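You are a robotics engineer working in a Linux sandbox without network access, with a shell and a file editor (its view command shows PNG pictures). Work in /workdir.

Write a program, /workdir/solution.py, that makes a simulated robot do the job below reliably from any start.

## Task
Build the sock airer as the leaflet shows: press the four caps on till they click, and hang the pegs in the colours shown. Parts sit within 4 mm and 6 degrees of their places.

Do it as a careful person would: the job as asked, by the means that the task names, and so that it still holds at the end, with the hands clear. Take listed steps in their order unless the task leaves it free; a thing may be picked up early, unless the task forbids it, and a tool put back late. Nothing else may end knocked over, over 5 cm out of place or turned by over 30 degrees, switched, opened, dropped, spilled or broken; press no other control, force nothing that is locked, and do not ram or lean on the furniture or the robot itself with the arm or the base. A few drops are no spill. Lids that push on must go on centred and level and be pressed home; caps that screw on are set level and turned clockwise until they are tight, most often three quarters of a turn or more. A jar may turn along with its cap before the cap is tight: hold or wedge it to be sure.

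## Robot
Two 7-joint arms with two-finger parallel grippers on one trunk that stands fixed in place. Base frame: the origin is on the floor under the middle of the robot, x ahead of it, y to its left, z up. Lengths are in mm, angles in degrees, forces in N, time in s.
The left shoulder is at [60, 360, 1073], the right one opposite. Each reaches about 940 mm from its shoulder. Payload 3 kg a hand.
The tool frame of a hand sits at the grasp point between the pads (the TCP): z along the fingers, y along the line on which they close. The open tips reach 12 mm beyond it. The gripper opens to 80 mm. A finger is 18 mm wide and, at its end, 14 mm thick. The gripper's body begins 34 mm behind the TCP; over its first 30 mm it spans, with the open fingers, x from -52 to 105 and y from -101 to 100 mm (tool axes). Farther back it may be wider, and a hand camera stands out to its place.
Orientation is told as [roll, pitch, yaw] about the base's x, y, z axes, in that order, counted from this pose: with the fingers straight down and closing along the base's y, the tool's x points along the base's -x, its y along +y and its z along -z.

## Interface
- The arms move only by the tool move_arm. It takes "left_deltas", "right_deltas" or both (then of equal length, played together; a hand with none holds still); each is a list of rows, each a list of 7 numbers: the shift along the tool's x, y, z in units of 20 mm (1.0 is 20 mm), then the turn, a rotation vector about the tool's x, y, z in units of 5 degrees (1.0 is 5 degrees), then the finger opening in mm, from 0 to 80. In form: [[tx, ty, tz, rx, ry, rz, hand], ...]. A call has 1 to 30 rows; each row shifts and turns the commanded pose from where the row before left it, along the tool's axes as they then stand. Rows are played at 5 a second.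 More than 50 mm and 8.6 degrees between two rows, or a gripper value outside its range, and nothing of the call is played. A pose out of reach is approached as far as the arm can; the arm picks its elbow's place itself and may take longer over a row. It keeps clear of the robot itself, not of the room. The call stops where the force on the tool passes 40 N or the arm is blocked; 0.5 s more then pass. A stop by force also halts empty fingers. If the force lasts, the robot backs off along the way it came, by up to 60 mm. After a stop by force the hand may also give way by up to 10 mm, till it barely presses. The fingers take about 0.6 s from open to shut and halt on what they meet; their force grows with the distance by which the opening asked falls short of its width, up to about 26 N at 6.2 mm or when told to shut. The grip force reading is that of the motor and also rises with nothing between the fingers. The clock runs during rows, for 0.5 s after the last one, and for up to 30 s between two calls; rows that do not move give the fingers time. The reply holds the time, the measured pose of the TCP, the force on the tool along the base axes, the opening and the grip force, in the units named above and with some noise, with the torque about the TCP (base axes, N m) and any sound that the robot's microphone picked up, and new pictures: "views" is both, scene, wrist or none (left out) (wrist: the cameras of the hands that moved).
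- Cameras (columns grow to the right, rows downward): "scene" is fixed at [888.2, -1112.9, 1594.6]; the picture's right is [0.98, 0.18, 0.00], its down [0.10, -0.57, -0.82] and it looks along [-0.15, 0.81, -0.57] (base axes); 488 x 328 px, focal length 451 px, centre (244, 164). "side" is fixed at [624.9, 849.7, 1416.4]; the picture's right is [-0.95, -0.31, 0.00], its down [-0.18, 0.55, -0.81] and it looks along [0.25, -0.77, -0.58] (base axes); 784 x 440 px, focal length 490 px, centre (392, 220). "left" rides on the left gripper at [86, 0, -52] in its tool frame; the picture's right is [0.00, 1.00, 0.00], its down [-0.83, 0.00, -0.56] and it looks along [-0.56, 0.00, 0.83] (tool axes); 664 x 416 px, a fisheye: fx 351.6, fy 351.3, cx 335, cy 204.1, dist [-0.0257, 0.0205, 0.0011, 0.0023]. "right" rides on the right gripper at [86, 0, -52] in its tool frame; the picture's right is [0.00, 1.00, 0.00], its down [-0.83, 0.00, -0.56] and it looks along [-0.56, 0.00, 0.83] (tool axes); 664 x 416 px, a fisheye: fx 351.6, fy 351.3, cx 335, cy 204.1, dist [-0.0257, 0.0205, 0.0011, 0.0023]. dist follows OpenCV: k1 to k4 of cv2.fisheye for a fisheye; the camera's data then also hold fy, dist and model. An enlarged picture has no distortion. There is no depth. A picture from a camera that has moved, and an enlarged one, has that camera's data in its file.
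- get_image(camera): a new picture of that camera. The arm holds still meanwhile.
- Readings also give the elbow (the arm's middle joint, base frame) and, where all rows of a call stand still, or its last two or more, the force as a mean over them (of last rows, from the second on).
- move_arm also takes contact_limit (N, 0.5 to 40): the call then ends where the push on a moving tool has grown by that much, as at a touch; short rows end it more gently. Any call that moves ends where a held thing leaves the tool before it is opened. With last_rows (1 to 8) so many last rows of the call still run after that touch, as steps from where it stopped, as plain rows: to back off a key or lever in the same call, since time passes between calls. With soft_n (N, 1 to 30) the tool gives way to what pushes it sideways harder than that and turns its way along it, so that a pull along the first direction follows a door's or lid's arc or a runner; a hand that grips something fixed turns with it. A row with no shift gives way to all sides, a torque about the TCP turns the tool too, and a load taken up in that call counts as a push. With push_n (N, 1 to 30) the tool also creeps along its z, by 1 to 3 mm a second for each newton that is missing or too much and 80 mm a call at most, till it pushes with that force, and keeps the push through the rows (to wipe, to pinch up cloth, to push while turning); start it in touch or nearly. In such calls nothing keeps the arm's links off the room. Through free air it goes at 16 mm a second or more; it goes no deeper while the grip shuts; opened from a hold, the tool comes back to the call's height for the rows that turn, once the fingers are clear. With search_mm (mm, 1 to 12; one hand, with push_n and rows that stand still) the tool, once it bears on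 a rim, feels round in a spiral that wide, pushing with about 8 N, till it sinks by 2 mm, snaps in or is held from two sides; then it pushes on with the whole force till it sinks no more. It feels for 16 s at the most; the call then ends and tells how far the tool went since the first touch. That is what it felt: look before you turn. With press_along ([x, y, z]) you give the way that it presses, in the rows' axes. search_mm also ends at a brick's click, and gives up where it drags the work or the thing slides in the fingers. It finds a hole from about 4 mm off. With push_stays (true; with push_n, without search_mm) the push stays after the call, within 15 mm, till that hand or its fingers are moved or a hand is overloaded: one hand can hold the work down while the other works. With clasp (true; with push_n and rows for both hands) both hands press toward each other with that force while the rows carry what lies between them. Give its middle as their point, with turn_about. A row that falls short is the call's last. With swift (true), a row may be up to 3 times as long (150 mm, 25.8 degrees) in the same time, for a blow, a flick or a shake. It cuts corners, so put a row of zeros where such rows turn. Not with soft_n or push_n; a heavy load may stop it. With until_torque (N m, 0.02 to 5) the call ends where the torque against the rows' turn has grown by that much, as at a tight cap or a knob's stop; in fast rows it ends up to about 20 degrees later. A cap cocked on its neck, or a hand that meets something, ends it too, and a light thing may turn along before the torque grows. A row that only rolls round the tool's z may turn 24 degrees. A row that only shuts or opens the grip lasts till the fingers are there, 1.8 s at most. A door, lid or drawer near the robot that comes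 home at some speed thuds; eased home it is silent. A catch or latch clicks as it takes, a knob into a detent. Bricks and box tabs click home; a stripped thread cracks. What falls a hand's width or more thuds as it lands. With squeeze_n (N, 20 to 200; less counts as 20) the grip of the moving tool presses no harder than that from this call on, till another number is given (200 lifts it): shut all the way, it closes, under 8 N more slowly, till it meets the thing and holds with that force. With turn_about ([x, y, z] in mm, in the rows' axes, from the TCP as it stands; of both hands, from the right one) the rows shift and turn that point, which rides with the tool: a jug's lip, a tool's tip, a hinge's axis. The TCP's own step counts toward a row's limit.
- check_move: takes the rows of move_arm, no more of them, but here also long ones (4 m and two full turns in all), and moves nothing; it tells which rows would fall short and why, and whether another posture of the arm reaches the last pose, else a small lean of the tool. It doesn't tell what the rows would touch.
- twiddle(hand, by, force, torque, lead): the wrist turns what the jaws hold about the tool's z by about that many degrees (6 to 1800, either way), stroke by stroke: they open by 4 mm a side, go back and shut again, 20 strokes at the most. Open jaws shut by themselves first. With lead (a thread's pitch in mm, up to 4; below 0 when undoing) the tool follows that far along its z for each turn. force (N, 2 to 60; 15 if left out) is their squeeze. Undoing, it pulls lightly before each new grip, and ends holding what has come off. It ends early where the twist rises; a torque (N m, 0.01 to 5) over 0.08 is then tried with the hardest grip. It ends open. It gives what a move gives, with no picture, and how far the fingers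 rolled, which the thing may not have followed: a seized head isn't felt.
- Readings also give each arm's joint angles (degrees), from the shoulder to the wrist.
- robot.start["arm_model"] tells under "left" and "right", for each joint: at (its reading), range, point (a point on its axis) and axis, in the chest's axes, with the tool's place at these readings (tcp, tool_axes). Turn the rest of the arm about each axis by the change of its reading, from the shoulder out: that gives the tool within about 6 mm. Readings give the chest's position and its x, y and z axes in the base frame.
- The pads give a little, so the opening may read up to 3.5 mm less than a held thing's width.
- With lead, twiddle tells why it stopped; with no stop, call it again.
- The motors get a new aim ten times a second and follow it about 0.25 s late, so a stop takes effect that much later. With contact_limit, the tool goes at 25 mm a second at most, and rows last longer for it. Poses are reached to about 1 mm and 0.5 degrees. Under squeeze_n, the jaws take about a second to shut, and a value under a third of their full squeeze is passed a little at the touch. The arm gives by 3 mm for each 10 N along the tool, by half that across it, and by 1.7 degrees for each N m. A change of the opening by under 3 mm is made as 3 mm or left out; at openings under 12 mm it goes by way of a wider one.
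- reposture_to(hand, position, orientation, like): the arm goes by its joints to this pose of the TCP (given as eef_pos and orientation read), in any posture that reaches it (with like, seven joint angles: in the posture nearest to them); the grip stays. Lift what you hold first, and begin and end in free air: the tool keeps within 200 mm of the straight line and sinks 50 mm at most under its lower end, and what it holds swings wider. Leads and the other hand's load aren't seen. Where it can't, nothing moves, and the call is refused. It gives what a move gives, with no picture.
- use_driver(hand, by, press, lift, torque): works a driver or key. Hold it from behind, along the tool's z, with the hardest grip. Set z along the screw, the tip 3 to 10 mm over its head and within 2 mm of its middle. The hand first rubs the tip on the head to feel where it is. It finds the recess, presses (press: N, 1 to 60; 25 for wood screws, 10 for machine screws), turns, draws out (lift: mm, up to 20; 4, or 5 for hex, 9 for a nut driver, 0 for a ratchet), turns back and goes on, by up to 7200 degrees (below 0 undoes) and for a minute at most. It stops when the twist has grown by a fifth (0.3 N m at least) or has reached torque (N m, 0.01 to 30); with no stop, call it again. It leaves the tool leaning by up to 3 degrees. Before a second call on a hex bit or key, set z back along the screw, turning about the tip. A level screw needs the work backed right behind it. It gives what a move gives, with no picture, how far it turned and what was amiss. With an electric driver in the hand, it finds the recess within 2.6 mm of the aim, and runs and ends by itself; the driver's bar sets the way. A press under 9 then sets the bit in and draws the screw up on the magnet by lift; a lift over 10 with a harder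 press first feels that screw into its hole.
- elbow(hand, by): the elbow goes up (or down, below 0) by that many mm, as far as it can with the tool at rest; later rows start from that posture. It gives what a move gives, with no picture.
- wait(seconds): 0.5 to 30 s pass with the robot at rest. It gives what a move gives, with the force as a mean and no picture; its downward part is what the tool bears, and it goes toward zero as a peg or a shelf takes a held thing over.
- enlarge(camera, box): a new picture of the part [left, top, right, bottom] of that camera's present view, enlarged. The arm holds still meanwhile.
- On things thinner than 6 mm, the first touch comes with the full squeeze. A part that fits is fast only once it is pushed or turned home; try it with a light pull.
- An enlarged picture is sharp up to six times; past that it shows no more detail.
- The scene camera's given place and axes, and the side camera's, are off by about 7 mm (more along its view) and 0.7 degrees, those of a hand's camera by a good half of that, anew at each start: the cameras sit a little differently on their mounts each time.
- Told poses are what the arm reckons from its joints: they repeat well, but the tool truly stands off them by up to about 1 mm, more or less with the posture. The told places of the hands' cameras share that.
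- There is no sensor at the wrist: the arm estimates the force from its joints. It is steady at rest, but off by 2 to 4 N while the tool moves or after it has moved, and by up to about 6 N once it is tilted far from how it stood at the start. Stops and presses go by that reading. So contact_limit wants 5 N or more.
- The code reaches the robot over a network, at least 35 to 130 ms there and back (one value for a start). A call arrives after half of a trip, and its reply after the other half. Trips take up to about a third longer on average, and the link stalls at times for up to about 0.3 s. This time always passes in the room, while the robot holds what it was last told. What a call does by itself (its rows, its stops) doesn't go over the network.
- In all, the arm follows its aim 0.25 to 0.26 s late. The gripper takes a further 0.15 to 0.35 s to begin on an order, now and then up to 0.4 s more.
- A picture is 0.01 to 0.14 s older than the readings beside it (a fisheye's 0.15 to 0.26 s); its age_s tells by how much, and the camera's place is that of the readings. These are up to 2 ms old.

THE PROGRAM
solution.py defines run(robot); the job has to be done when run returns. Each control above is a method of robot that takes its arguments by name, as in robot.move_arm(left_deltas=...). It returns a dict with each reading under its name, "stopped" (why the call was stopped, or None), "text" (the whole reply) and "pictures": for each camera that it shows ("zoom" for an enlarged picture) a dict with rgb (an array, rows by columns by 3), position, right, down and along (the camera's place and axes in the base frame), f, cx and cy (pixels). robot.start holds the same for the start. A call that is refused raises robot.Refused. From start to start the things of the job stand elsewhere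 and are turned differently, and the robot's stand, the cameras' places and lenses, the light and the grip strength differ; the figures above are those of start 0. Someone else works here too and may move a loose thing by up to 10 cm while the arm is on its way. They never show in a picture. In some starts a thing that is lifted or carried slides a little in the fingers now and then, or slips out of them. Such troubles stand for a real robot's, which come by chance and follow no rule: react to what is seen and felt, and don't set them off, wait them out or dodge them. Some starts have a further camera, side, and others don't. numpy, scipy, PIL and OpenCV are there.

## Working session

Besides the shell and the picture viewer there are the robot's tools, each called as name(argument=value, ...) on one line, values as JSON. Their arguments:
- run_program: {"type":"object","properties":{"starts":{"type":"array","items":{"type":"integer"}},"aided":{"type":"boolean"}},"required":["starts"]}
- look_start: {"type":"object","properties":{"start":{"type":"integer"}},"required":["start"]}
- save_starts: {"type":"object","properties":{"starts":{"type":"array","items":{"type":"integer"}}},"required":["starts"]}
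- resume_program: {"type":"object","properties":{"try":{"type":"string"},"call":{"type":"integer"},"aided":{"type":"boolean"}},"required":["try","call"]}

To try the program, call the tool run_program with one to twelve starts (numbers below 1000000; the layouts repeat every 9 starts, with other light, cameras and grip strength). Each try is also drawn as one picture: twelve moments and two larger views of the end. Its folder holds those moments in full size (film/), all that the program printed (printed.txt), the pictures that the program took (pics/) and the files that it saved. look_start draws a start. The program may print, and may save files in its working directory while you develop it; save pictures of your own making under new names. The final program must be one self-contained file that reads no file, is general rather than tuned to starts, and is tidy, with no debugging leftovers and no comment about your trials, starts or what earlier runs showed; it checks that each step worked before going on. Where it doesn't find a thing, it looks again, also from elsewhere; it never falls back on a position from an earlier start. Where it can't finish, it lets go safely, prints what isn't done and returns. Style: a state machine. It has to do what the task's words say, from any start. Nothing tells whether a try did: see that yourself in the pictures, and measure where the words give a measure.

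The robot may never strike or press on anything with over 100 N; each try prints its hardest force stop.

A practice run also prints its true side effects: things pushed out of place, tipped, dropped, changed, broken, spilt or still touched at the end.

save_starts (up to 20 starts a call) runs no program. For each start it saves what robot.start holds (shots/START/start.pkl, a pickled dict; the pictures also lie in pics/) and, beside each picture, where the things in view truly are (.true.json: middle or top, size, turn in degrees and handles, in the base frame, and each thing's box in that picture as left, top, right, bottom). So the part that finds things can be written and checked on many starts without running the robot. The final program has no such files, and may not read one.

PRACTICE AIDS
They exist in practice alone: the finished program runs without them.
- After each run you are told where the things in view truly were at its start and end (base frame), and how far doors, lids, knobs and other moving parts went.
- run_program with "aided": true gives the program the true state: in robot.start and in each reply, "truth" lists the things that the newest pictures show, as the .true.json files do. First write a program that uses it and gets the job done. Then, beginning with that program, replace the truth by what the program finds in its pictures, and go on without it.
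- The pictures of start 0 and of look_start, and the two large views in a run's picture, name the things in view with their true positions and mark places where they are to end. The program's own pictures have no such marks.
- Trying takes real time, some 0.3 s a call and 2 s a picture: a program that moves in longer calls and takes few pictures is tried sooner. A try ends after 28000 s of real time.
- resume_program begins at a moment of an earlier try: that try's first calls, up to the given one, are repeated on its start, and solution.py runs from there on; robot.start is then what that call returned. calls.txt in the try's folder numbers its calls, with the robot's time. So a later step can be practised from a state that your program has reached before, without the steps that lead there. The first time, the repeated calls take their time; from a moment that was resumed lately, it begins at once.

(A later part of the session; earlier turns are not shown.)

```bash
cd /workdir; cat src/h_planning.py
```

```text
# --------------------------------------------------------------------------
# Choosing grasps, ways and viewpoints
# --------------------------------------------------------------------------

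TIP_GAP = 1.8        # between the finger tips and what a part rests on
BACKED_OFF = pose_of(-45 * UP)      # the hand comes and goes along its fingers
LIFT = {"leg": 35.0, "rail": 30.0, "bar": 30.0, "cap": 30.0, "peg": 42.0}
SINK = {"leg": SOCKET_TOP - TRAY_FLOOR, "rail": LEG_LENGTH - LEG_SHOULDER, "bar": LEG_LENGTH - LEG_SHOULDER - SLAT,
        "cap": LEG_LENGTH - LEG_SHOULDER - 2 * SLAT, "peg": PEG_NECK}
HOVER = 16.0         # a part is lined up this far above the mouth of its seat
HOOK_GAP = 8.0       # between the fingers and the rim that they are to draw
AIRER_BULK = [box((-90, 90), (-145, 145), (0, 225))]
JAW_SLACKS = ((12, 0), (6, 4), (3, 10))      # how much wider than a part the fingers open, and at what cost
UNFIT = -1e3


def tip_reach(lean):
    """How high the TCP must be above a surface when the fingers lean by that much."""
    return TIP * abs(np.cos(np.radians(lean))) + FINGER_HALF * abs(np.sin(np.radians(lean))) + TIP_GAP


@dataclass
class Grasp:
    pose: np.ndarray     # the tool in the part's frame
    cost: float
    width: float = None  # of the part there, if that is not its full width


def leaning(lean, camera_high=True):
    """Tool axes that come down from the +x side, closing along y."""
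    return hand_axes(0, lean) if camera_high else hand_axes(180, -lean)


def slat_grasps(leans, offsets):
    return [Grasp(pose_of((offset, 0, tip_reach(lean) - SLAT / 2), hand_axes(0, lean)),
                  0.008 * lean ** 2 + 0.1 * abs(offset) + 2.0 * (lean < 0))
            for lean, offset in itertools.product(leans, offsets)]


def side_grasps(radius, leans, heights):
    """Grasps across a leg or shank; the lean counts from its axis."""
    return [Grasp(pose_of((tip_reach(90 - lean) - radius, 0, height), leaning(lean, camera_high)),
                  0.04 * abs(height - 85) + 0.03 * abs(lean - 65) + camera_high + 5.0 * (abs(height - 85) > 30))
            for lean, height, camera_high in itertools.product(leans, heights, (False, True))]


def knob_grasps(bottom, top):
    """Grasps on a cap or a peg's head, which may stand, lie or be upside down."""
    grasps = []
    for lean, camera_high in itertools.product((0, 10, 20, 30, 40, 50, 60, 90, 120, 135, 180), (True, False)):
        out = tip_reach(90 - lean) - 10 if 45 <= lean <= 135 else 0
        height = bottom + tip_reach(lean) if lean < 90 else top - tip_reach(lean) if lean > 90 else (bottom + top) / 2
        steep = min(lean, 180 - lean)
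        if camera_high or steep:
            grasps.append(Grasp(pose_of((out, 0, height), leaning(lean, camera_high)),
                                0.002 * steep ** 2 + 2.0 * (not camera_high)))
    return grasps


NEAR_MIDDLE = slat_grasps((-30, -15, 0, 10, 20, 30, 40), (-25, 0, 25))
GRASPS = {
    "leg": (side_grasps(8, (50, 55, 65, 75, 90, 100, 110, 120), (60, 75, 85, 100))
            + side_grasps(8, (70, 90, 110), (12, 35, 130, 162))),
    "rail": NEAR_MIDDLE + slat_grasps((-15, 0, 20), (-55, 55)),
    "bar": NEAR_MIDDLE + slat_grasps((-15, 0, 20), (-120, -100, -60, 60, 100, 120)),
    "cap": knob_grasps(1.2, CAP_HEIGHT), "peg": knob_grasps(PEG_NECK, PEG_LENGTH)}

# More grasps for parts in awkward places; they only serve to lay a part down elsewhere.
SPARE_GRASPS = {
    "leg": side_grasps(8, (37, 45, 130, 140), (35, 60, 85, 110, 135, 160)),
    "rail": slat_grasps((-45, 50), (-50, -25, 0, 25, 50)), "bar": slat_grasps((-45, 50), (-90, -45, 0, 45, 90)),
    "cap": [Grasp(pose_of(CAP_HEIGHT / 2 * UP, turn(X, 90)) @ grasp.pose, grasp.cost + 2)
            for grasp in side_grasps(10, (40, 60, 90, 120, 140), (0,))],
    "peg": [Grasp(grasp.pose, grasp.cost, 11.8) for grasp in side_grasps(6, (38, 50, 70, 90, 110, 130, 142), (20, 38, 54))]}
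SKEWS = (0, 25, -25, 50, -50)       # jaws that shut askew turn a lying part into line


def is_lying(kind, pose):
    return kind in ("rail", "bar") or abs(pose[2, 2]) < 0.7


def twists(kind, pose):
    """The turns of a part about itself that change nothing, and leave a way in for the grasps."""
    up = pose[2, :3]
    if kind in ("rail", "bar"):
        return np.array([pose_of(axes=turn(X, heading((up[2], -up[1]))) @ turn(UP, angle)) for angle in (0, 180)])
    angles = (heading(up),) if is_lying(kind, pose) else range(0, 360, 90 if kind == "leg" else 15)
    return np.array([pose_of(axes=turn(UP, angle)) for angle in angles])


def spread(tools, points):
    return points @ tools[..., :3, :3].swapaxes(-1, -2) + tools[..., None, :3, 3]


def ball_room(centres, radii, obstacles):
    """The least gap between any of the balls and the obstacles or the table."""
    return (np.minimum(obstacles.distance(centres), centres[..., 2] - TABLE) - radii).min(-1)


def hand_balls(opening, held=None):
    """The hand and what it holds, with some air round the palm."""
    items = [finger_balls(opening), PALM_BALLS + (0, 0, 0, 3)]
    return np.vstack(items if held is None else items + [balls(held, 0)])


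def hand_room(tools, opening, obstacles, held=None):
    bulk = hand_balls(opening, held)
    return ball_room(spread(tools, bulk[:, :3]), bulk[:, 3], obstacles)


def arm_room(arm, joints, obstacles):
    return ball_room(arm.kinematics.arm_balls(joints), arm.kinematics.link_balls[:, 3] + 5, obstacles)


def rate(arm, tools, opening, obstacles, rise, roomy=0.0):
    """Marks for working at these tool poses (UNFIT where the arm cannot), and the postures there.

    The hand has to get there from above, both straight down and along its fingers.
    """
    tools = np.asarray(tools)
    marks, postures = np.full(len(tools), UNFIT), np.zeros((len(tools), 7))
    wrists = spread(tools, np.array([[0, 0, -210.0]]))[:, 0]
    keep = np.flatnonzero((np.linalg.norm(wrists - arm.kinematics.shoulder, axis=1) < 790) & (tools[:, 2, 2] < 0.05))
    keep = keep[hand_room(tools[keep], opening, obstacles) > roomy - 0.5]
    back, room = tools @ BACKED_OFF, np.full(len(tools), np.inf)
    stages = [raised(tools, 6), (raised(tools, 6) + back) / 2, back]
    for stage in stages + [raised(poses, by) for by in (30, 65, 100, 135, 170) for poses in (tools, back)]:
        room[keep] = np.minimum(room[keep], hand_room(stage[keep], opening, obstacles))
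        keep = keep[room[keep] > 0.3]
    if len(keep):
        joints, margins = arm.kinematics.solve(tools[keep])
        for stage in (raised(tools, rise), back):
            margins = np.minimum(margins, arm.kinematics.solve(stage[keep], joints, 12)[1])
        elbow_room = arm_room(arm, joints, obstacles)       # the arm may settle in a posture a little unlike this
        room = np.minimum(room[keep], elbow_room)
        quality = (4 * np.sqrt(np.clip(margins, 0, 16)) + 6 * np.sqrt(np.clip(room, 0, 7))
                   - 0.2 * np.clip(35 - elbow_room, 0, 35))
        marks[keep], postures[keep] = np.where((margins > 0) & (room > 0.3), quality, UNFIT), joints
    return marks, postures


def seconds_between(a, b):
    """Roughly how long the arm needs between postures, in seconds."""
    return (np.abs(a - b) / (40, 40, 60, 40, 70, 50, 45)).max(-1)


@dataclass
class Holds:
    """The ways of one arm to hold a part at one pose, by grasp and twist."""
    grasps: list
    twists: np.ndarray
    marks: np.ndarray
    postures: np.ndarray
    openings: np.ndarray
    span: float          # the least opening at which the fingers pass the part

    def best(self):
        return self.marks.max(1)

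    @property
    def costs(self):
        return np.array([grasp.cost for grasp in self.grasps])


def holds_at(arm, kind, pose, grasps, obstacles, rise, skew=0):
    grips = np.array([grasp.pose for grasp in grasps])[:, None]
    tools = pose @ twists(kind, pose) @ grips
    tools[..., :3, :3] = turn(UP, skew) @ tools[..., :3, :3]
    in_line, size = tools @ inverse(grips), tools.shape[:2]
    width = (SHAPES[kind].width + 2 * FINGER_HALF * abs(np.sin(np.radians(skew)))) / np.cos(np.radians(skew))
    marks, postures, openings = np.full(size, UNFIT), np.zeros((*size, 7)), np.zeros(size)
    for slack, cost in JAW_SLACKS:
        if marks.max() < 27:
            tried, tried_postures = rate(arm, tools.reshape(-1, 4, 4), width + slack, obstacles, rise)
            better = tried.reshape(size) - cost > marks
            marks[better], postures[better] = tried[better.ravel()] - cost, tried_postures[better.ravel()]
            openings[better] = width + slack
    if skew:
        marks[obstacles.distance(spread(in_line, SHAPES[kind].core)).min(-1) < 4] = UNFIT
    return Holds(grasps, inverse(pose) @ in_line, marks, postures, openings, width)


@dataclass
class Transfer:
    """A part's way from where it lies to its seat (with a job) or to a spot on the table."""
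    mark: float
    arm: Arm
    part: Part
    grasp: Grasp
    first_twist: np.ndarray
    last_twist: np.ndarray
    first_opening: float
    last_opening: float
    span: float
    job: Job = None
    spot: np.ndarray = None
    origin: np.ndarray = None

    @property
    def pick(self):
        return self.part.pose @ self.first_twist @ self.grasp.pose


def best_transfer(arm, part, first, last, costs):
    """The best grasp that suits both ends, or None."""
    marks = first.marks[:, :, None] + last.marks[:, None, :] - np.asarray(costs)[:, None, None]
    marks -= seconds_between(first.postures[:, :, None], last.postures[:, None, :])
    marks -= 0.5 * seconds_between(first.postures, arm.joints)[:, :, None]
    g, a, b = np.unravel_index(np.argmax(marks), marks.shape)
    if marks[g, a, b] < UNFIT / 2:
        return None
    return Transfer(marks[g, a, b], arm, part, first.grasps[g], first.twists[g, a], last.twists[g, b],
                    first.openings[g, a], last.openings[g, b], first.span)


def suits_seat(kind, grasp):
    """A slat has to be held near its middle, and a leg so that the camera sees its socket."""
    if kind == "leg":
        return 0 < place(inverse(grasp.pose), -25 * UP)[0] < 80 and 55 < grasp.pose[2, 3] < 105
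    return abs(grasp.pose[0, 3]) < 30


def seat_costs(kind, grasps):
    return [grasp.cost if suits_seat(kind, grasp) else 1e4 for grasp in grasps]


def top(transfers):
    return max(filter(None, transfers), key=lambda transfer: transfer.mark, default=None)


class Planner:
    def __init__(self, scene, arms):
        self.scene, self.arms = scene, arms

    def picks(self, arm, part, grasps, skew=0, more=()):
        obstacles = Boxes(self.scene.boxes(part) + list(more))
        return holds_at(arm, part.kind, part.pose, grasps, obstacles, LIFT[part.kind], skew)

    def seats(self, arm, job, base=None):
        obstacles = Boxes(self.scene.boxes() if base is None else [])
        return holds_at(arm, job.kind, self.scene.goal(job, base), GRASPS[job.kind], obstacles,
                        SINK[job.kind] + HOVER)

    def direct(self, job, parts):
        """The best way to bring one of these parts straight to the job's seat."""
        grasps, found = GRASPS[job.kind], []
        for arm in self.arms:
            last = self.seats(arm, job)
            if last.best().max() > UNFIT:
                found += [best_transfer(arm, part, self.picks(arm, part, grasps), last, seat_costs(job.kind, grasps))
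                          for part in parts]
        transfer = top(found)
        if transfer:
            transfer.job = job
        return transfer

    def roomiest_opening(self, transfer):
        """The opening that keeps the fingers farthest from both the part and its neighbours."""
        obstacles, rooms = Boxes(self.scene.boxes(transfer.part)), {}
        for slack in (3, 6, 9, 12):
            fingers = finger_balls(transfer.span + slack)
            room = (obstacles.distance(place(transfer.pick, fingers[:, :3])) - fingers[:, 3]).min()
            rooms[transfer.span + slack] = min(slack / 2, room)
        opening = max(rooms, key=rooms.get)
        if rooms[opening] < -0.5:
            raise Trouble(f"there is no room for the fingers beside the {transfer.part.kind}")
        return opening

    def lift_for(self, part):
        """How far the part has to be lifted to come clear of what it lies on or in."""
        obstacles, rises = Boxes(self.scene.boxes(part)), np.arange(LIFT[part.kind], 130, 15)
        clear = [not part.askew or obstacles.distance(part.skin + rise * UP).min() > 10 for rise in rises]
        return rises[np.argmax(clear)]

    def spots(self, part, resting, obstacles, near):
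        """Free places on the table for a part, the roomy and near ones first."""
        yaws = (0,) if part.kind in ("cap", "peg") and abs(resting[2, 2]) > 0.9 else range(0, 360, 30)
        yaws = [yaw for yaw in yaws if yaw < 180 or part.kind not in ("rail", "bar")]
        places = grid(np.arange(630, 880, 35), np.arange(-595, 600, 35), yaws)
        poses = np.array([flat_pose(x, y, TABLE, yaw) @ resting for x, y, yaw in places])
        skins = spread(poses, part.shape.skin[:: 1 + len(part.shape.skin) // 40])
        room = np.minimum(self.scene.ground[cells_of(skins)].min(1), obstacles.distance(skins).min(1))
        costs = np.linalg.norm(places[:, :2] - near[:2], axis=1) / 80 - np.minimum(room, 45) / 6
        order = [k for k in np.argsort(costs) if room[k] > 14]
        return poses[order], costs[order]

    def relay(self, job, parts, keep_out=(), base=None):
        """The best way to lay one of these parts down where it can be taken on to the job's seat."""
        kind = job.kind
        onward = {arm: self.seats(arm, job, base).best() - seat_costs(kind, GRASPS[kind]) for arm in self.arms}
        attempts = [(GRASPS[kind], 0)] + [(GRASPS[kind] + SPARE_GRASPS[kind], skew) for skew in SKEWS]
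        for grasps, skew in attempts:
            firsts = [(arm, part, self.picks(arm, part, grasps, skew))
                      for arm in self.arms for part in parts if not skew or is_lying(kind, part.pose)]
            firsts.sort(key=lambda item: -(item[2].best() - item[2].costs).max())
            for (arm, part, first), resting in itertools.product(firsts[:3], LAID_DOWN[kind]):
                obstacles = Boxes(self.scene.boxes(part) + list(keep_out))
                transfer = self.by_way_of(arm, part, first, resting, obstacles, onward)
                if transfer:
                    return transfer
        return None

    def best_at_spots(self, arm, kind, spots, grasps, marks, obstacles):
        """For each spot, the best total of the arm's better grasps, which come with these marks."""
        turns = twists(kind, spots[0])
        turns, grips = turns[:: 1 + len(turns) // 8, None], np.array([grasp.pose for grasp in grasps])
        opening = SHAPES[kind].width + 12
        possible = hand_room(spots[0] @ turns @ grips, opening, Boxes([])).max(0) > 0
        chosen = [g for g in np.argsort(-marks) if marks[g] > UNFIT / 2 and possible[g]][:8]
        if not chosen:
            return np.full(len(spots), UNFIT)
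        tools = spots[:, None, None] @ turns @ grips[chosen]
        there, _ = rate(arm, tools.reshape(-1, 4, 4), opening, obstacles, LIFT[kind])
        return (there.reshape(tools.shape[:3]) + marks[chosen]).max((1, 2))

    def by_way_of(self, arm, part, first, resting, obstacles, onward):
        kind, marks = part.kind, first.best() - first.costs
        if marks.max() < UNFIT / 2:
            return None
        spots, spot_costs = self.spots(part, resting, obstacles, part.centre)
        totals = np.full(len(spots), UNFIT)
        perfect = marks.max() + max(later.max() for later in onward.values()) + 60
        for start in range(0, min(len(spots), 600), 50):
            batch = slice(start, start + 50)
            totals[batch] = self.best_at_spots(arm, kind, spots[batch], first.grasps, marks, obstacles)
            if totals[batch].max() > UNFIT / 2:
                totals[batch] += np.max([self.best_at_spots(other, kind, spots[batch], GRASPS[kind], later, obstacles)
                                         for other, later in onward.items()], axis=0)
            if totals.max() > perfect - 2 - start / 25:
                break
        if not len(spots) or totals.max() < UNFIT / 2:
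            return None
        spot = spots[np.argmax(totals - spot_costs)]
        last = holds_at(arm, kind, spot, first.grasps, obstacles, LIFT[kind])
        transfer = best_transfer(arm, part, first, last, first.costs)
        if transfer:
            transfer.spot = spot
        return transfer

    def viewpoint(self, point, distance, arms, hiding, yaws=range(0, 360, 30)):
        """An arm and a pose from which its camera sees the point from about that far."""
        obstacles, choices = Boxes(self.scene.boxes()), []
        angles = grid(yaws, (-15, 0, 15, 30), (1, 1.3, 1.7))
        for arm in arms:
            aims = [arm.mount[:3, 3] + share * distance * unit(arm.mount[:3, 2] + 0.1 * X) for share in angles[:, 2]]
            tools = np.array([pose_of(point, hand_axes(yaw, lean)) @ pose_of(-aim)
                              for (yaw, lean, _), aim in zip(angles, aims)])
            marks, postures = rate(arm, tools, arm.opening, obstacles, 0, roomy=12)
            marks -= seconds_between(postures, arm.joints) + 12 * angles[:, 2] + 4 * arm.parked
            for k in np.argsort(-marks)[:12]:
                hidden = Boxes(hiding).hide(place(tools[k], arm.mount[:3, 3]), point + ring(10, 0, count=6)).mean()
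                choices.append((marks[k] - 40 * hidden, arm, tools[k]))
        mark, arm, tool = max(choices, key=lambda choice: choice[0])
        if mark < UNFIT / 2:
            raise Trouble("there is no place to look from")
        return arm, tool

    def route(self, arm, target):
        """A clear way for the hand, with what it holds, to the target."""
        kinematics, obstacles = arm.kinematics, Boxes(self.scene.boxes(arm.load))
        held = place(arm.hold, arm.load.shape.skin) if arm.load else None
        (posture, _), end_margins = kinematics.solve([target, arm.pose], [kinematics.first_guess(target[None])[0], arm.joints])
        count = int(np.clip(seconds_between(arm.joints, posture) * 8, 6, 40))
        shares = np.linspace(0, 1, count)
        postures = arm.joints + shares[:, None] * (posture - arm.joints)
        curve = kinematics.links(postures)[-1] @ kinematics.tool
        curve = np.array([between(arm.pose @ inverse(curve[0]) @ pose, target @ inverse(curve[-1]) @ pose, share)
                          for pose, share in zip(curve, shares)])

        def room(poses):
            return hand_room(np.array(poses), arm.opening, obstacles, held)

        def free_rises(pose):
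            rises = np.arange(0, 250, 10)
            rooms = room([raised(pose, rise) for rise in rises])
            free = np.minimum.accumulate(rooms) > min(rooms[0] - 0.5, 3)
            return [rise for rise, ok in zip(rises, free) if ok and rise in (0, 30, 60, 100, 160, 240)]

        end_rooms = room([arm.pose, target])
        ways = grid(free_rises(arm.pose), free_rises(target), (0, 40, 90, 160), (0, 70, 150))
        for wanted in (28, 14):
            for first, last, hump, draw_in in sorted(ways, key=lambda way: way @ (1, 1, 0.8, 2.5)):
                way, bulge = curve.copy(), 4 * shares * (1 - shares)
                way[:, 2, 3] += first + (last - first) * shares + hump * bulge
                way[:, 0, 3] -= draw_in * bulge
                from_ends = np.linalg.norm(way[:, None, :3, 3] - [arm.pose[:3, 3], target[:3, 3]], axis=2)
                if np.any(room(way) < np.minimum(wanted, (end_rooms - 1 + 0.2 * from_ends).min(1))):
                    continue
                joints, margins = kinematics.solve(way, postures, 10)
                if margins.min() > min(end_margins[1], 0) - 3 and arm_room(arm, joints[1:], obstacles).min() > 0:
                    return [*way, target]
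        raise Trouble(f"there is no clear way for the {arm.name} arm")

    def laying_aside(self, parts, keep_out, base):
        for part in parts:
            job = next(job for job in self.scene.jobs if part in self.scene.parts_for(job))
            transfer = self.relay(job, [part], keep_out, base)
            if transfer:
                return transfer
        return None

    def clearing(self, site):
        """The transfer that takes a part out of the base's way to the site, or None if the way is free."""
        half = np.r_[TRAY_HALF + 12, 20]
        sweep = [(raised(between(self.scene.base.pose, site, share), 20), half) for share in np.linspace(0, 1, 6)]
        in_the_way = [part for part in self.scene.loose if Boxes(sweep).distance(part.skin).min() < 0]
        in_the_way.sort(key=lambda part: part.kind == "bar")
        transfer = self.laying_aside(in_the_way, sweep + placed_boxes(site, AIRER_BULK), site)
        if in_the_way and not transfer:
            raise Trouble("the base's way cannot be cleared")
        return transfer

    def unwedging(self):
        """The transfer that lays aside a cap which the built airer would shut in, or None."""
        base = self.scene.base.pose
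        bulk = placed_boxes(base, AIRER_BULK)
        shut_in = [part for part in self.scene.loose if part.kind == "cap"
                   and max(self.picks(arm, part, GRASPS["cap"], more=bulk).marks.max() for arm in self.arms) < 24]
        return self.laying_aside(shut_in, bulk, base)

    def hook(self, site):
        """How to draw the base toward the site by the inside of a rim: arm, and tool in the base's frame."""
        base = self.scene.base
        way = unit(site[:3, 3] - base.pose[:3, 3]) @ base.pose[:3, :3]
        side = 90 * round(heading(way) / 90)
        reach = np.abs(direction(side)[:2]) @ TRAY_HALF - 3 - HOOK_GAP - FINGER_HALF
        hooks = np.array([flat_pose(0, 0, 0, side) @ pose_of((reach, 0, TRAY_FLOOR + tip_reach(lean) + 0.5), axes)
                          for lean in (0, 10, 20, 30) for axes in (hand_axes(0, lean), hand_axes(180, -lean))])
        choices = []
        for arm in self.arms:
            marks, postures = rate(arm, base.pose @ hooks, 80, Boxes(self.scene.boxes()), 30)
            marks += rate(arm, site @ hooks, 80, Boxes(self.scene.boxes(*self.scene.airer)), 30)[0]
            choices += zip(marks - seconds_between(postures, arm.joints), itertools.repeat(arm), hooks)
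        mark, arm, hook = max(choices, key=lambda choice: choice[0])
        return (arm, hook, direction(side)) if mark > UNFIT / 2 else None
```

```bash
cd /workdir; cat src/i_builder.py
```

```text
# --------------------------------------------------------------------------
# The state machine
# --------------------------------------------------------------------------

SITE = flat_pose(688, 3, TABLE, 0)        # with the base here, the arms reach every seat
LOOKOUTS = ((630, 310, 1030, 15), (660, 180, 1060, -15))
ASIDE = ((0, 0), (40, -150), (40, 150), (90, 40))
SEATED = {"leg": (2, 2, 0.5, 1.5, 1.5, 1), "rail": (3, 3, 3, 1, 2, 1.5), "bar": (3, 3, 3, 1, 2, 1.5),
          "cap": (1.5, 1.5, 3, 1, 1, 0.01), "peg": (1.5, 1.5, 3, 2, 2, 0.01)}
PLAY = {"leg": (4, 4, 0.01, 1, 1, 1), "rail": (4, 4, 0.01, 0.01, 0.01, 2), "bar": (4, 4, 0.01, 0.01, 0.01, 2)}
HOPS = (0, 2.5, -2.5, 5, -5)      # tries at a seat, along the line of sight, where the camera is least sure
MOST_VIEWS = 11
MOST_SETBACKS = 10       # in a row, with no part fitted in between


class State(Enum):
    LOOK_ROUND = auto()
    READ_LEAFLET = auto()
    TAKE_STOCK = auto()
    LOOK_CLOSER = auto()
    CHOOSE = auto()
    MOVE_BASE = auto()
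    SIGHT_SEAT = auto()
    REACH = auto()
    GRASP = auto()
    LAY_DOWN = auto()
    ALIGN = auto()
    INSERT = auto()
    PRESS = auto()
    RELEASE = auto()
    VERIFY = auto()
    TAMP = auto()
    RECOVER = auto()
    INSPECT = auto()
    FINISH = auto()
    DONE = auto()


class Builder:
    """Each state is the method of the same name, which gives the next state."""

    def __init__(self, robot):
        self.robot = robot
        self.arms = [Arm(robot, "right"), Arm(robot, "left")]
        self.scene = Scene()
        self.planner = Planner(self.scene, self.arms)
        self.views, self.stale = [], True
        self.transfer = self.failed = None
        self.setbacks = self.searches = self.tries = 0

    def run(self, state=State.LOOK_ROUND):
        while state is not State.DONE:
            try:
                state = getattr(self, state.name.lower())()
            except (Trouble, self.robot.Refused) as trouble:
                print(f"Setback in {state.name}: {trouble}")
                self.setbacks, self.failed = self.setbacks + 1, state
                state = State.RECOVER if self.setbacks < MOST_SETBACKS else State.FINISH

    def travel(self, arm, target, opening=None):
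        for other in self.arms:
            if other is not arm:
                self.park(other)
        arm.go(*self.planner.route(arm, target), rest=2, opening=opening)

    def park(self, arm):
        if not arm.parked:
            arm.go(*self.planner.route(arm, arm.parking))

    def go_to_lookout(self, arm, lookout, opening):
        (x, y, z, lean), (dx, dy) = lookout, ASIDE[self.searches % len(ASIDE)]
        self.travel(arm, pose_of((x + dx, arm.side * (y + dy), z), hand_axes(0, lean)), opening)

    # ---- finding out how things stand

    def look_round(self):
        self.views = self.views if self.searches else []
        for arm in self.arms:
            self.go_to_lookout(arm, LOOKOUTS[0], 80)
            if not arm.calibrated:
                arm.calibrate()
            down = arm.look()
            arm.table_tone = down.table_tone = commonest_tone(down)
            self.go_to_lookout(arm, LOOKOUTS[1], 80)
            self.views += [down, arm.look()]
        return State.TAKE_STOCK if self.scene.jobs else State.READ_LEAFLET

    def read_leaflet(self):
        for arm, view in zip(self.arms[::-1], self.views[::-2]):
            for window in plan_windows(view):
                self.go_to_lookout(arm, LOOKOUTS[1], 80)
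                colours = read_plan(arm.enlarge(window))
                if colours:
                    print("Pegs from left to right:", colours)
                    self.scene.jobs = leaflet_jobs(colours)
                    return State.TAKE_STOCK
        self.searches += 1
        raise Trouble("the leaflet's plan is not to be seen")

    def take_stock(self):
        self.searches += 1
        self.views = self.views[-MOST_VIEWS:]
        missing = self.scene.take_stock(self.views)
        if missing and self.searches < len(ASIDE):
            print("Looking again for:", missing)
            return State.LOOK_CLOSER if self.scene.clue is not None or self.searches == 1 and self.scene.fitted else State.LOOK_ROUND
        self.stale, self.searches = False, 0
        return State.CHOOSE

    def look_closer(self):
        """Looks from three sides at where a missing part seems to be, or else into the tray."""
        point = self.scene.base.centre if self.scene.clue is None else self.scene.clue
        for yaws in ((60, 90, 120), (-30, 0, 30), (-60, -90, -120)):
            self.views.append(self.look_at(point, 230, self.arms, None, yaws))
        return State.TAKE_STOCK

    def choose(self):
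        if self.stale:
            return State.LOOK_ROUND
        scene = self.scene
        job = next((job for job in scene.jobs if not job.done), None)
        if job is None:
            return State.INSPECT
        if not scene.fitted:
            off_site = np.abs(scene.base.pose - SITE)[:2, 3].max() > 14 or apart(scene.base.pose, SITE)[1] > 6
            self.transfer = self.planner.clearing(SITE) if off_site else self.planner.unwedging()
            if self.transfer or off_site:
                return State.REACH if self.transfer else State.MOVE_BASE
        fallen = [part for part in scene.loose if part.askew]
        self.transfer = self.planner.laying_aside(fallen, [], None)
        if self.transfer:
            return State.REACH
        parts = [part for part in scene.parts_for(job) if not part.askew]
        if not parts:
            raise Trouble(f"there is no part for the {job.name}")
        self.transfer = self.planner.direct(job, parts) or self.planner.relay(job, parts)
        if not self.transfer:
            raise Trouble(f"no hand can fetch the {job.name}")
        return State.SIGHT_SEAT if self.transfer.job and job.kind in ("leg", "rail", "bar") else State.REACH

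    def find_base(self, view, reach, pivot=None):
        base = self.scene.base
        fit = fit_shape([(view, base.shape)], base.colour, base.pose, FLAT, reach, pivot=pivot,
                        blockers=self.scene.boxes(base))
        if not fit.good(0.45):
            raise Trouble("the base is not where it was")
        self.scene.move_base(fit.pose)

    def move_base(self):
        choice = self.planner.hook(SITE)
        if not choice:
            raise Trouble("no hand can draw the base near")
        (arm, hook, outward), base = choice, self.scene.base
        self.travel(arm, raised(base.pose @ hook, 80), 80)
        self.find_base(arm.look(), 7)
        arm.go(raised(base.pose @ hook, 25))
        if arm.feel(base.pose @ hook)["stopped"]:
            raise Trouble("the fingers met something over the base")
        hooked = shifted(hook, (HOOK_GAP + 2) * outward)
        arm.go(base.pose @ hooked, SITE @ hooked, step=10)
        self.scene.move_base(SITE)
        arm.go(SITE @ hook, raised(SITE @ hook, 80), step=16, rest=2)
        self.find_base(arm.look(), 16)
        return State.CHOOSE

    def find_fitted(self, job, view, pivot):
        """Sees where a part that is already on really stands, round that point."""
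        part = job.part
        fit = fit_shape([(view, part.shape)], part.colour, part.pose, PLAY[part.kind], 6, pivot=pivot,
                        blockers=self.scene.boxes(part))
        if not fit.good(0.45):
            raise Trouble(f"the {job.name} is not where it was")
        part.pose = fit.pose

    def look_at(self, point, distance, arms, part, yaws=range(0, 360, 30)):
        arm, tool = self.planner.viewpoint(point, distance, arms, self.scene.boxes(part), yaws)
        self.travel(arm, tool)
        return arm.look()

    def sight_seat(self):
        """A leg or slat in the hand spoils the view of its seat, so that is looked at first."""
        job, arms = self.transfer.job, [self.transfer.arm]
        if job.kind == "leg":
            mouth = place(self.scene.goal(job), SINK["leg"] * UP)
            self.find_base(self.look_at(mouth, 150, arms, self.scene.base), 6, mouth)
        for support in job.on:
            pin = self.scene.pin(job, support.part)
            self.find_fitted(support, self.look_at(pin, 150, arms, support.part), pin)
        return State.REACH

    # ---- fetching a part

    def reach(self):
        transfer, scene = self.transfer, self.scene
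        arm, part = transfer.arm, transfer.part
        self.travel(arm, transfer.pick @ BACKED_OFF, transfer.first_opening)
        view = arm.look()
        fit = refit(part, view, 7, scene.boxes(part))
        is_long = part.kind in ("leg", "rail", "bar")
        if not (fit.good(0.5) if self.setbacks else fit.good(0.7) and (fit.ends > 0.4 or not is_long)):
            raise Trouble(f"the {part.kind} is not where it was")
        part.pose = fit.pose
        fingers = place(transfer.pick, finger_balls(transfer.first_opening)[:, :3])
        for other in scene.loose:
            if other is not part and Boxes(other.boxes).distance(fingers).min() < 10:
                fit = refit(other, view, 4, scene.boxes(other))
                other.pose = fit.pose if fit.good(0.7, 60) else other.pose
        transfer.first_opening = self.planner.roomiest_opening(transfer)
        return State.GRASP

    def grasp(self):
        transfer = self.transfer
        arm, part = transfer.arm, transfer.part
        for aside in (0, 1.3, -1.3):
            pick = transfer.pick @ pose_of(aside * Y)
            arm.go(pick @ pose_of(-25 * UP), step=14, rest=2, opening=transfer.first_opening)
            arm.settle(pick @ pose_of(-25 * UP))
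            if not arm.feel(pick)["stopped"]:
                arm.settle(pick)
                break
            if part.askew and apart(arm.pose, pick)[0] < 4:
                break
        else:
            raise Trouble(f"the fingers met something beside the {part.kind}")
        arm.grip(0)
        if not arm.holds(transfer.grasp.width or part.shape.width):
            raise Trouble(f"the fingers missed the {part.kind}")
        transfer.origin = part.pose = part.pose @ transfer.first_twist
        arm.load, arm.hold, arm.span = part, pose_of(aside * Y) @ inverse(arm.pose) @ part.pose, arm.opening
        arm.go(raised(arm.pose, self.planner.lift_for(part)), step=14)
        self.tries = 0
        return State.ALIGN if transfer.job else State.LAY_DOWN

    def lay_down(self):
        transfer = self.transfer
        arm, part = transfer.arm, transfer.part
        down = transfer.spot @ transfer.last_twist @ inverse(arm.hold)
        self.travel(arm, raised(down, LIFT[part.kind]))
        arm.feel(raised(down, -0.5))
        arrived = apart(arm.pose, down)[0] < 3
        self.let_go(arm, transfer.last_opening)
        self.stale |= part.askew or not arrived
        part.pose, part.askew = transfer.spot, False
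        return State.CHOOSE

    def let_go(self, arm, opening):
        arm.load = None
        arm.grip(opening)
        arm.go(arm.pose @ BACKED_OFF, step=14, rest=2)

    # ---- fitting it

    def seat_pose(self, height=0.0):
        """The tool's pose with the held part that high above its seat."""
        transfer = self.transfer
        return raised(self.scene.goal(transfer.job) @ transfer.last_twist @ inverse(transfer.arm.hold), height)

    def find_support(self, view):
        job, base = self.transfer.job, self.scene.base
        seat = self.scene.goal(job)[:3, 3]
        if job.kind == "leg":
            # This view is too flat to tell how far off the socket is, so it counts sideways only.
            before, side = base.pose, self.transfer.arm.pose[:3, 1]
            self.find_base(view, 6, seat)
            self.scene.move_base(shifted(before, side * (side @ (self.scene.goal(job)[:3, 3] - seat))))
        elif job.kind in ("cap", "peg"):
            self.find_fitted(job.on[0], view, np.r_[seat[:2], job.on[0].part.centre[2]])

    def align(self):
        arm, part = self.transfer.arm, self.transfer.part
        hover = SINK[part.kind] + HOVER
        self.travel(arm, self.seat_pose(hover))
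        for _ in range(3):
            view = arm.look()
            arm.find_load(view, self.scene.boxes(part))
            self.find_support(view)
            shift, angle = apart(arm.pose, self.seat_pose(hover))
            if shift < 2.5 and angle < 2:
                return State.INSERT
            arm.go(self.seat_pose(hover), step=8, rest=2)
        raise Trouble(f"the {part.kind} cannot be lined up")

    def insert(self):
        arm, part = self.transfer.arm, self.transfer.part
        seat = shifted(self.seat_pose(), HOPS[self.tries] * np.cross(arm.pose[:3, 1], UP))
        mouth = raised(seat, SINK[part.kind] + 5)
        arm.clicked = False
        arm.go(mouth, step=8)
        arm.settle(mouth)
        for limit in (12, 12, 16):
            arm.feel(raised(seat, -1), limit, step=3)
            short = arm.pose[2, 3] - seat[2, 3]
            if short < (6 if part.kind == "cap" else 2.5):
                return State.PRESS if part.kind == "cap" else State.RELEASE
            seat[:2, 3] = arm.pose[:2, 3]       # a chamfer may have led the part aside
        self.tries += 1
        arm.go(raised(seat, SINK[part.kind] + HOVER), step=8, rest=2)
        if self.tries == len(HOPS):
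            raise Trouble(f"the {part.kind} does not go in")
        return State.ALIGN

    def press(self):
        self.transfer.arm.press((13, 22))
        return State.RELEASE

    def release(self):
        transfer = self.transfer
        self.scene.loose.remove(transfer.part)
        transfer.job.part = transfer.part
        transfer.part.pose = self.scene.goal(transfer.job)
        self.let_go(transfer.arm, transfer.last_opening)
        return State.VERIFY

    def is_seated(self, job, view):
        part, goal = job.part, self.scene.goal(job)
        fit = fit_shape([(view, part.shape)], part.colour, goal, SEATED[part.kind], 5, blockers=self.scene.boxes(part))
        shift, angle = apart(fit.pose, goal)
        return fit.good(0.45, 12) and shift < 5 and angle < 4

    def confirm(self, job, view):
        """Checks that the job's part is in its place: in this view or, in doubt, from above."""
        part = job.part
        if not self.is_seated(job, view):
            top = place(part.pose, part.shape.corners[:, 2].max() * UP)
            if not self.is_seated(job, self.look_at(top, max(130, part.shape.corners[:, 0].max() * 1.5), self.arms, part)):
                job.part, job.done = None, False
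                raise Trouble(f"the {job.name} is not in its place")

    def verify(self):
        job, arm = self.transfer.job, self.transfer.arm
        self.confirm(job, arm.look())
        if job.kind == "cap" and not arm.clicked:
            return State.TAMP
        job.done, self.setbacks = True, 0
        print("Fitted the", job.name)
        return State.CHOOSE

    def tamp(self):
        """Presses on a cap that has not clicked with the tips of the shut fingers."""
        arm, cap = self.transfer.arm, self.transfer.part
        if apart(arm.pose, self.seat_pose() @ BACKED_OFF)[0] > 10:
            self.travel(arm, self.seat_pose() @ BACKED_OFF)
        axes = arm.pose[:3, :3]
        edge = (FINGER_HALF * np.clip(-axes[2, 0] / 0.05, -1, 1), 0, TIP)
        touch = pose_of(place(cap.pose, CAP_HEIGHT * UP), axes) @ pose_of(np.negative(edge))
        arm.grip(0)
        arm.go(raised(touch, 10), step=10)
        arm.settle(raised(touch, 8))
        arm.press((20, 30))
        arm.go(raised(touch, 10), step=10)
        arm.go(self.seat_pose() @ BACKED_OFF, step=14, rest=4, opening=self.transfer.last_opening)
        if not arm.clicked:
            self.transfer.job.part = None
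            raise Trouble("the cap does not click")
        return State.VERIFY

    # ---- setbacks, and the end

    def recover(self):
        transfer = self.transfer
        if transfer and transfer.arm.load:
            arm = transfer.arm
            if not arm.still_holds():
                if transfer.job and apart(arm.pose, self.seat_pose())[0] < SINK[transfer.job.kind] + HOVER + 10:
                    return State.RELEASE
            elif self.failed is not State.LAY_DOWN:
                self.stale = True
                transfer.job, transfer.spot = None, transfer.origin
                transfer.last_twist, transfer.last_opening = np.eye(4), transfer.first_opening
                return State.LAY_DOWN
        self.stale = True
        for arm in self.arms:
            self.get_clear(arm)
        return State.CHOOSE

    def get_clear(self, arm):
        """Sets down what the hand still holds, and draws it back from whatever it is close to."""
        if arm.load and arm.still_holds():
            arm.follow([raised(arm.pose, TABLE - arm.load.skin[:, 2].min())], contact_limit=6, step=5)
        arm.load = None
        if arm.asked == 0:
            arm.grip(arm.opening + 12)
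        if hand_room(arm.pose, arm.opening, Boxes(self.scene.boxes())) < 10:
            arm.follow([arm.pose @ BACKED_OFF], step=14)

    def inspect(self):
        """Looks the finished airer over, and closely at any part that seems amiss."""
        scene = self.scene
        arm, tool = self.planner.viewpoint(place(scene.base.pose, 200 * UP), 230, self.arms, [], (0, 180))
        self.travel(arm, tool, 80)
        view = arm.look()
        for job in scene.jobs:
            if job.kind in ("bar", "cap", "peg"):
                self.confirm(job, view)
        return State.FINISH

    def finish(self):
        for step, arm in itertools.product((self.get_clear, self.park), self.arms):
            try:
                step(arm)
            except (Trouble, self.robot.Refused) as trouble:
                print("While clearing the hands:", trouble)
        undone = [job.name for job in self.scene.jobs if not job.done] if self.scene.jobs else ["whole airer"]
        print("Not done: " + ", ".join(undone) if undone else "The airer is built.")
        return State.DONE


def run(robot):
    Builder(robot).run()
```

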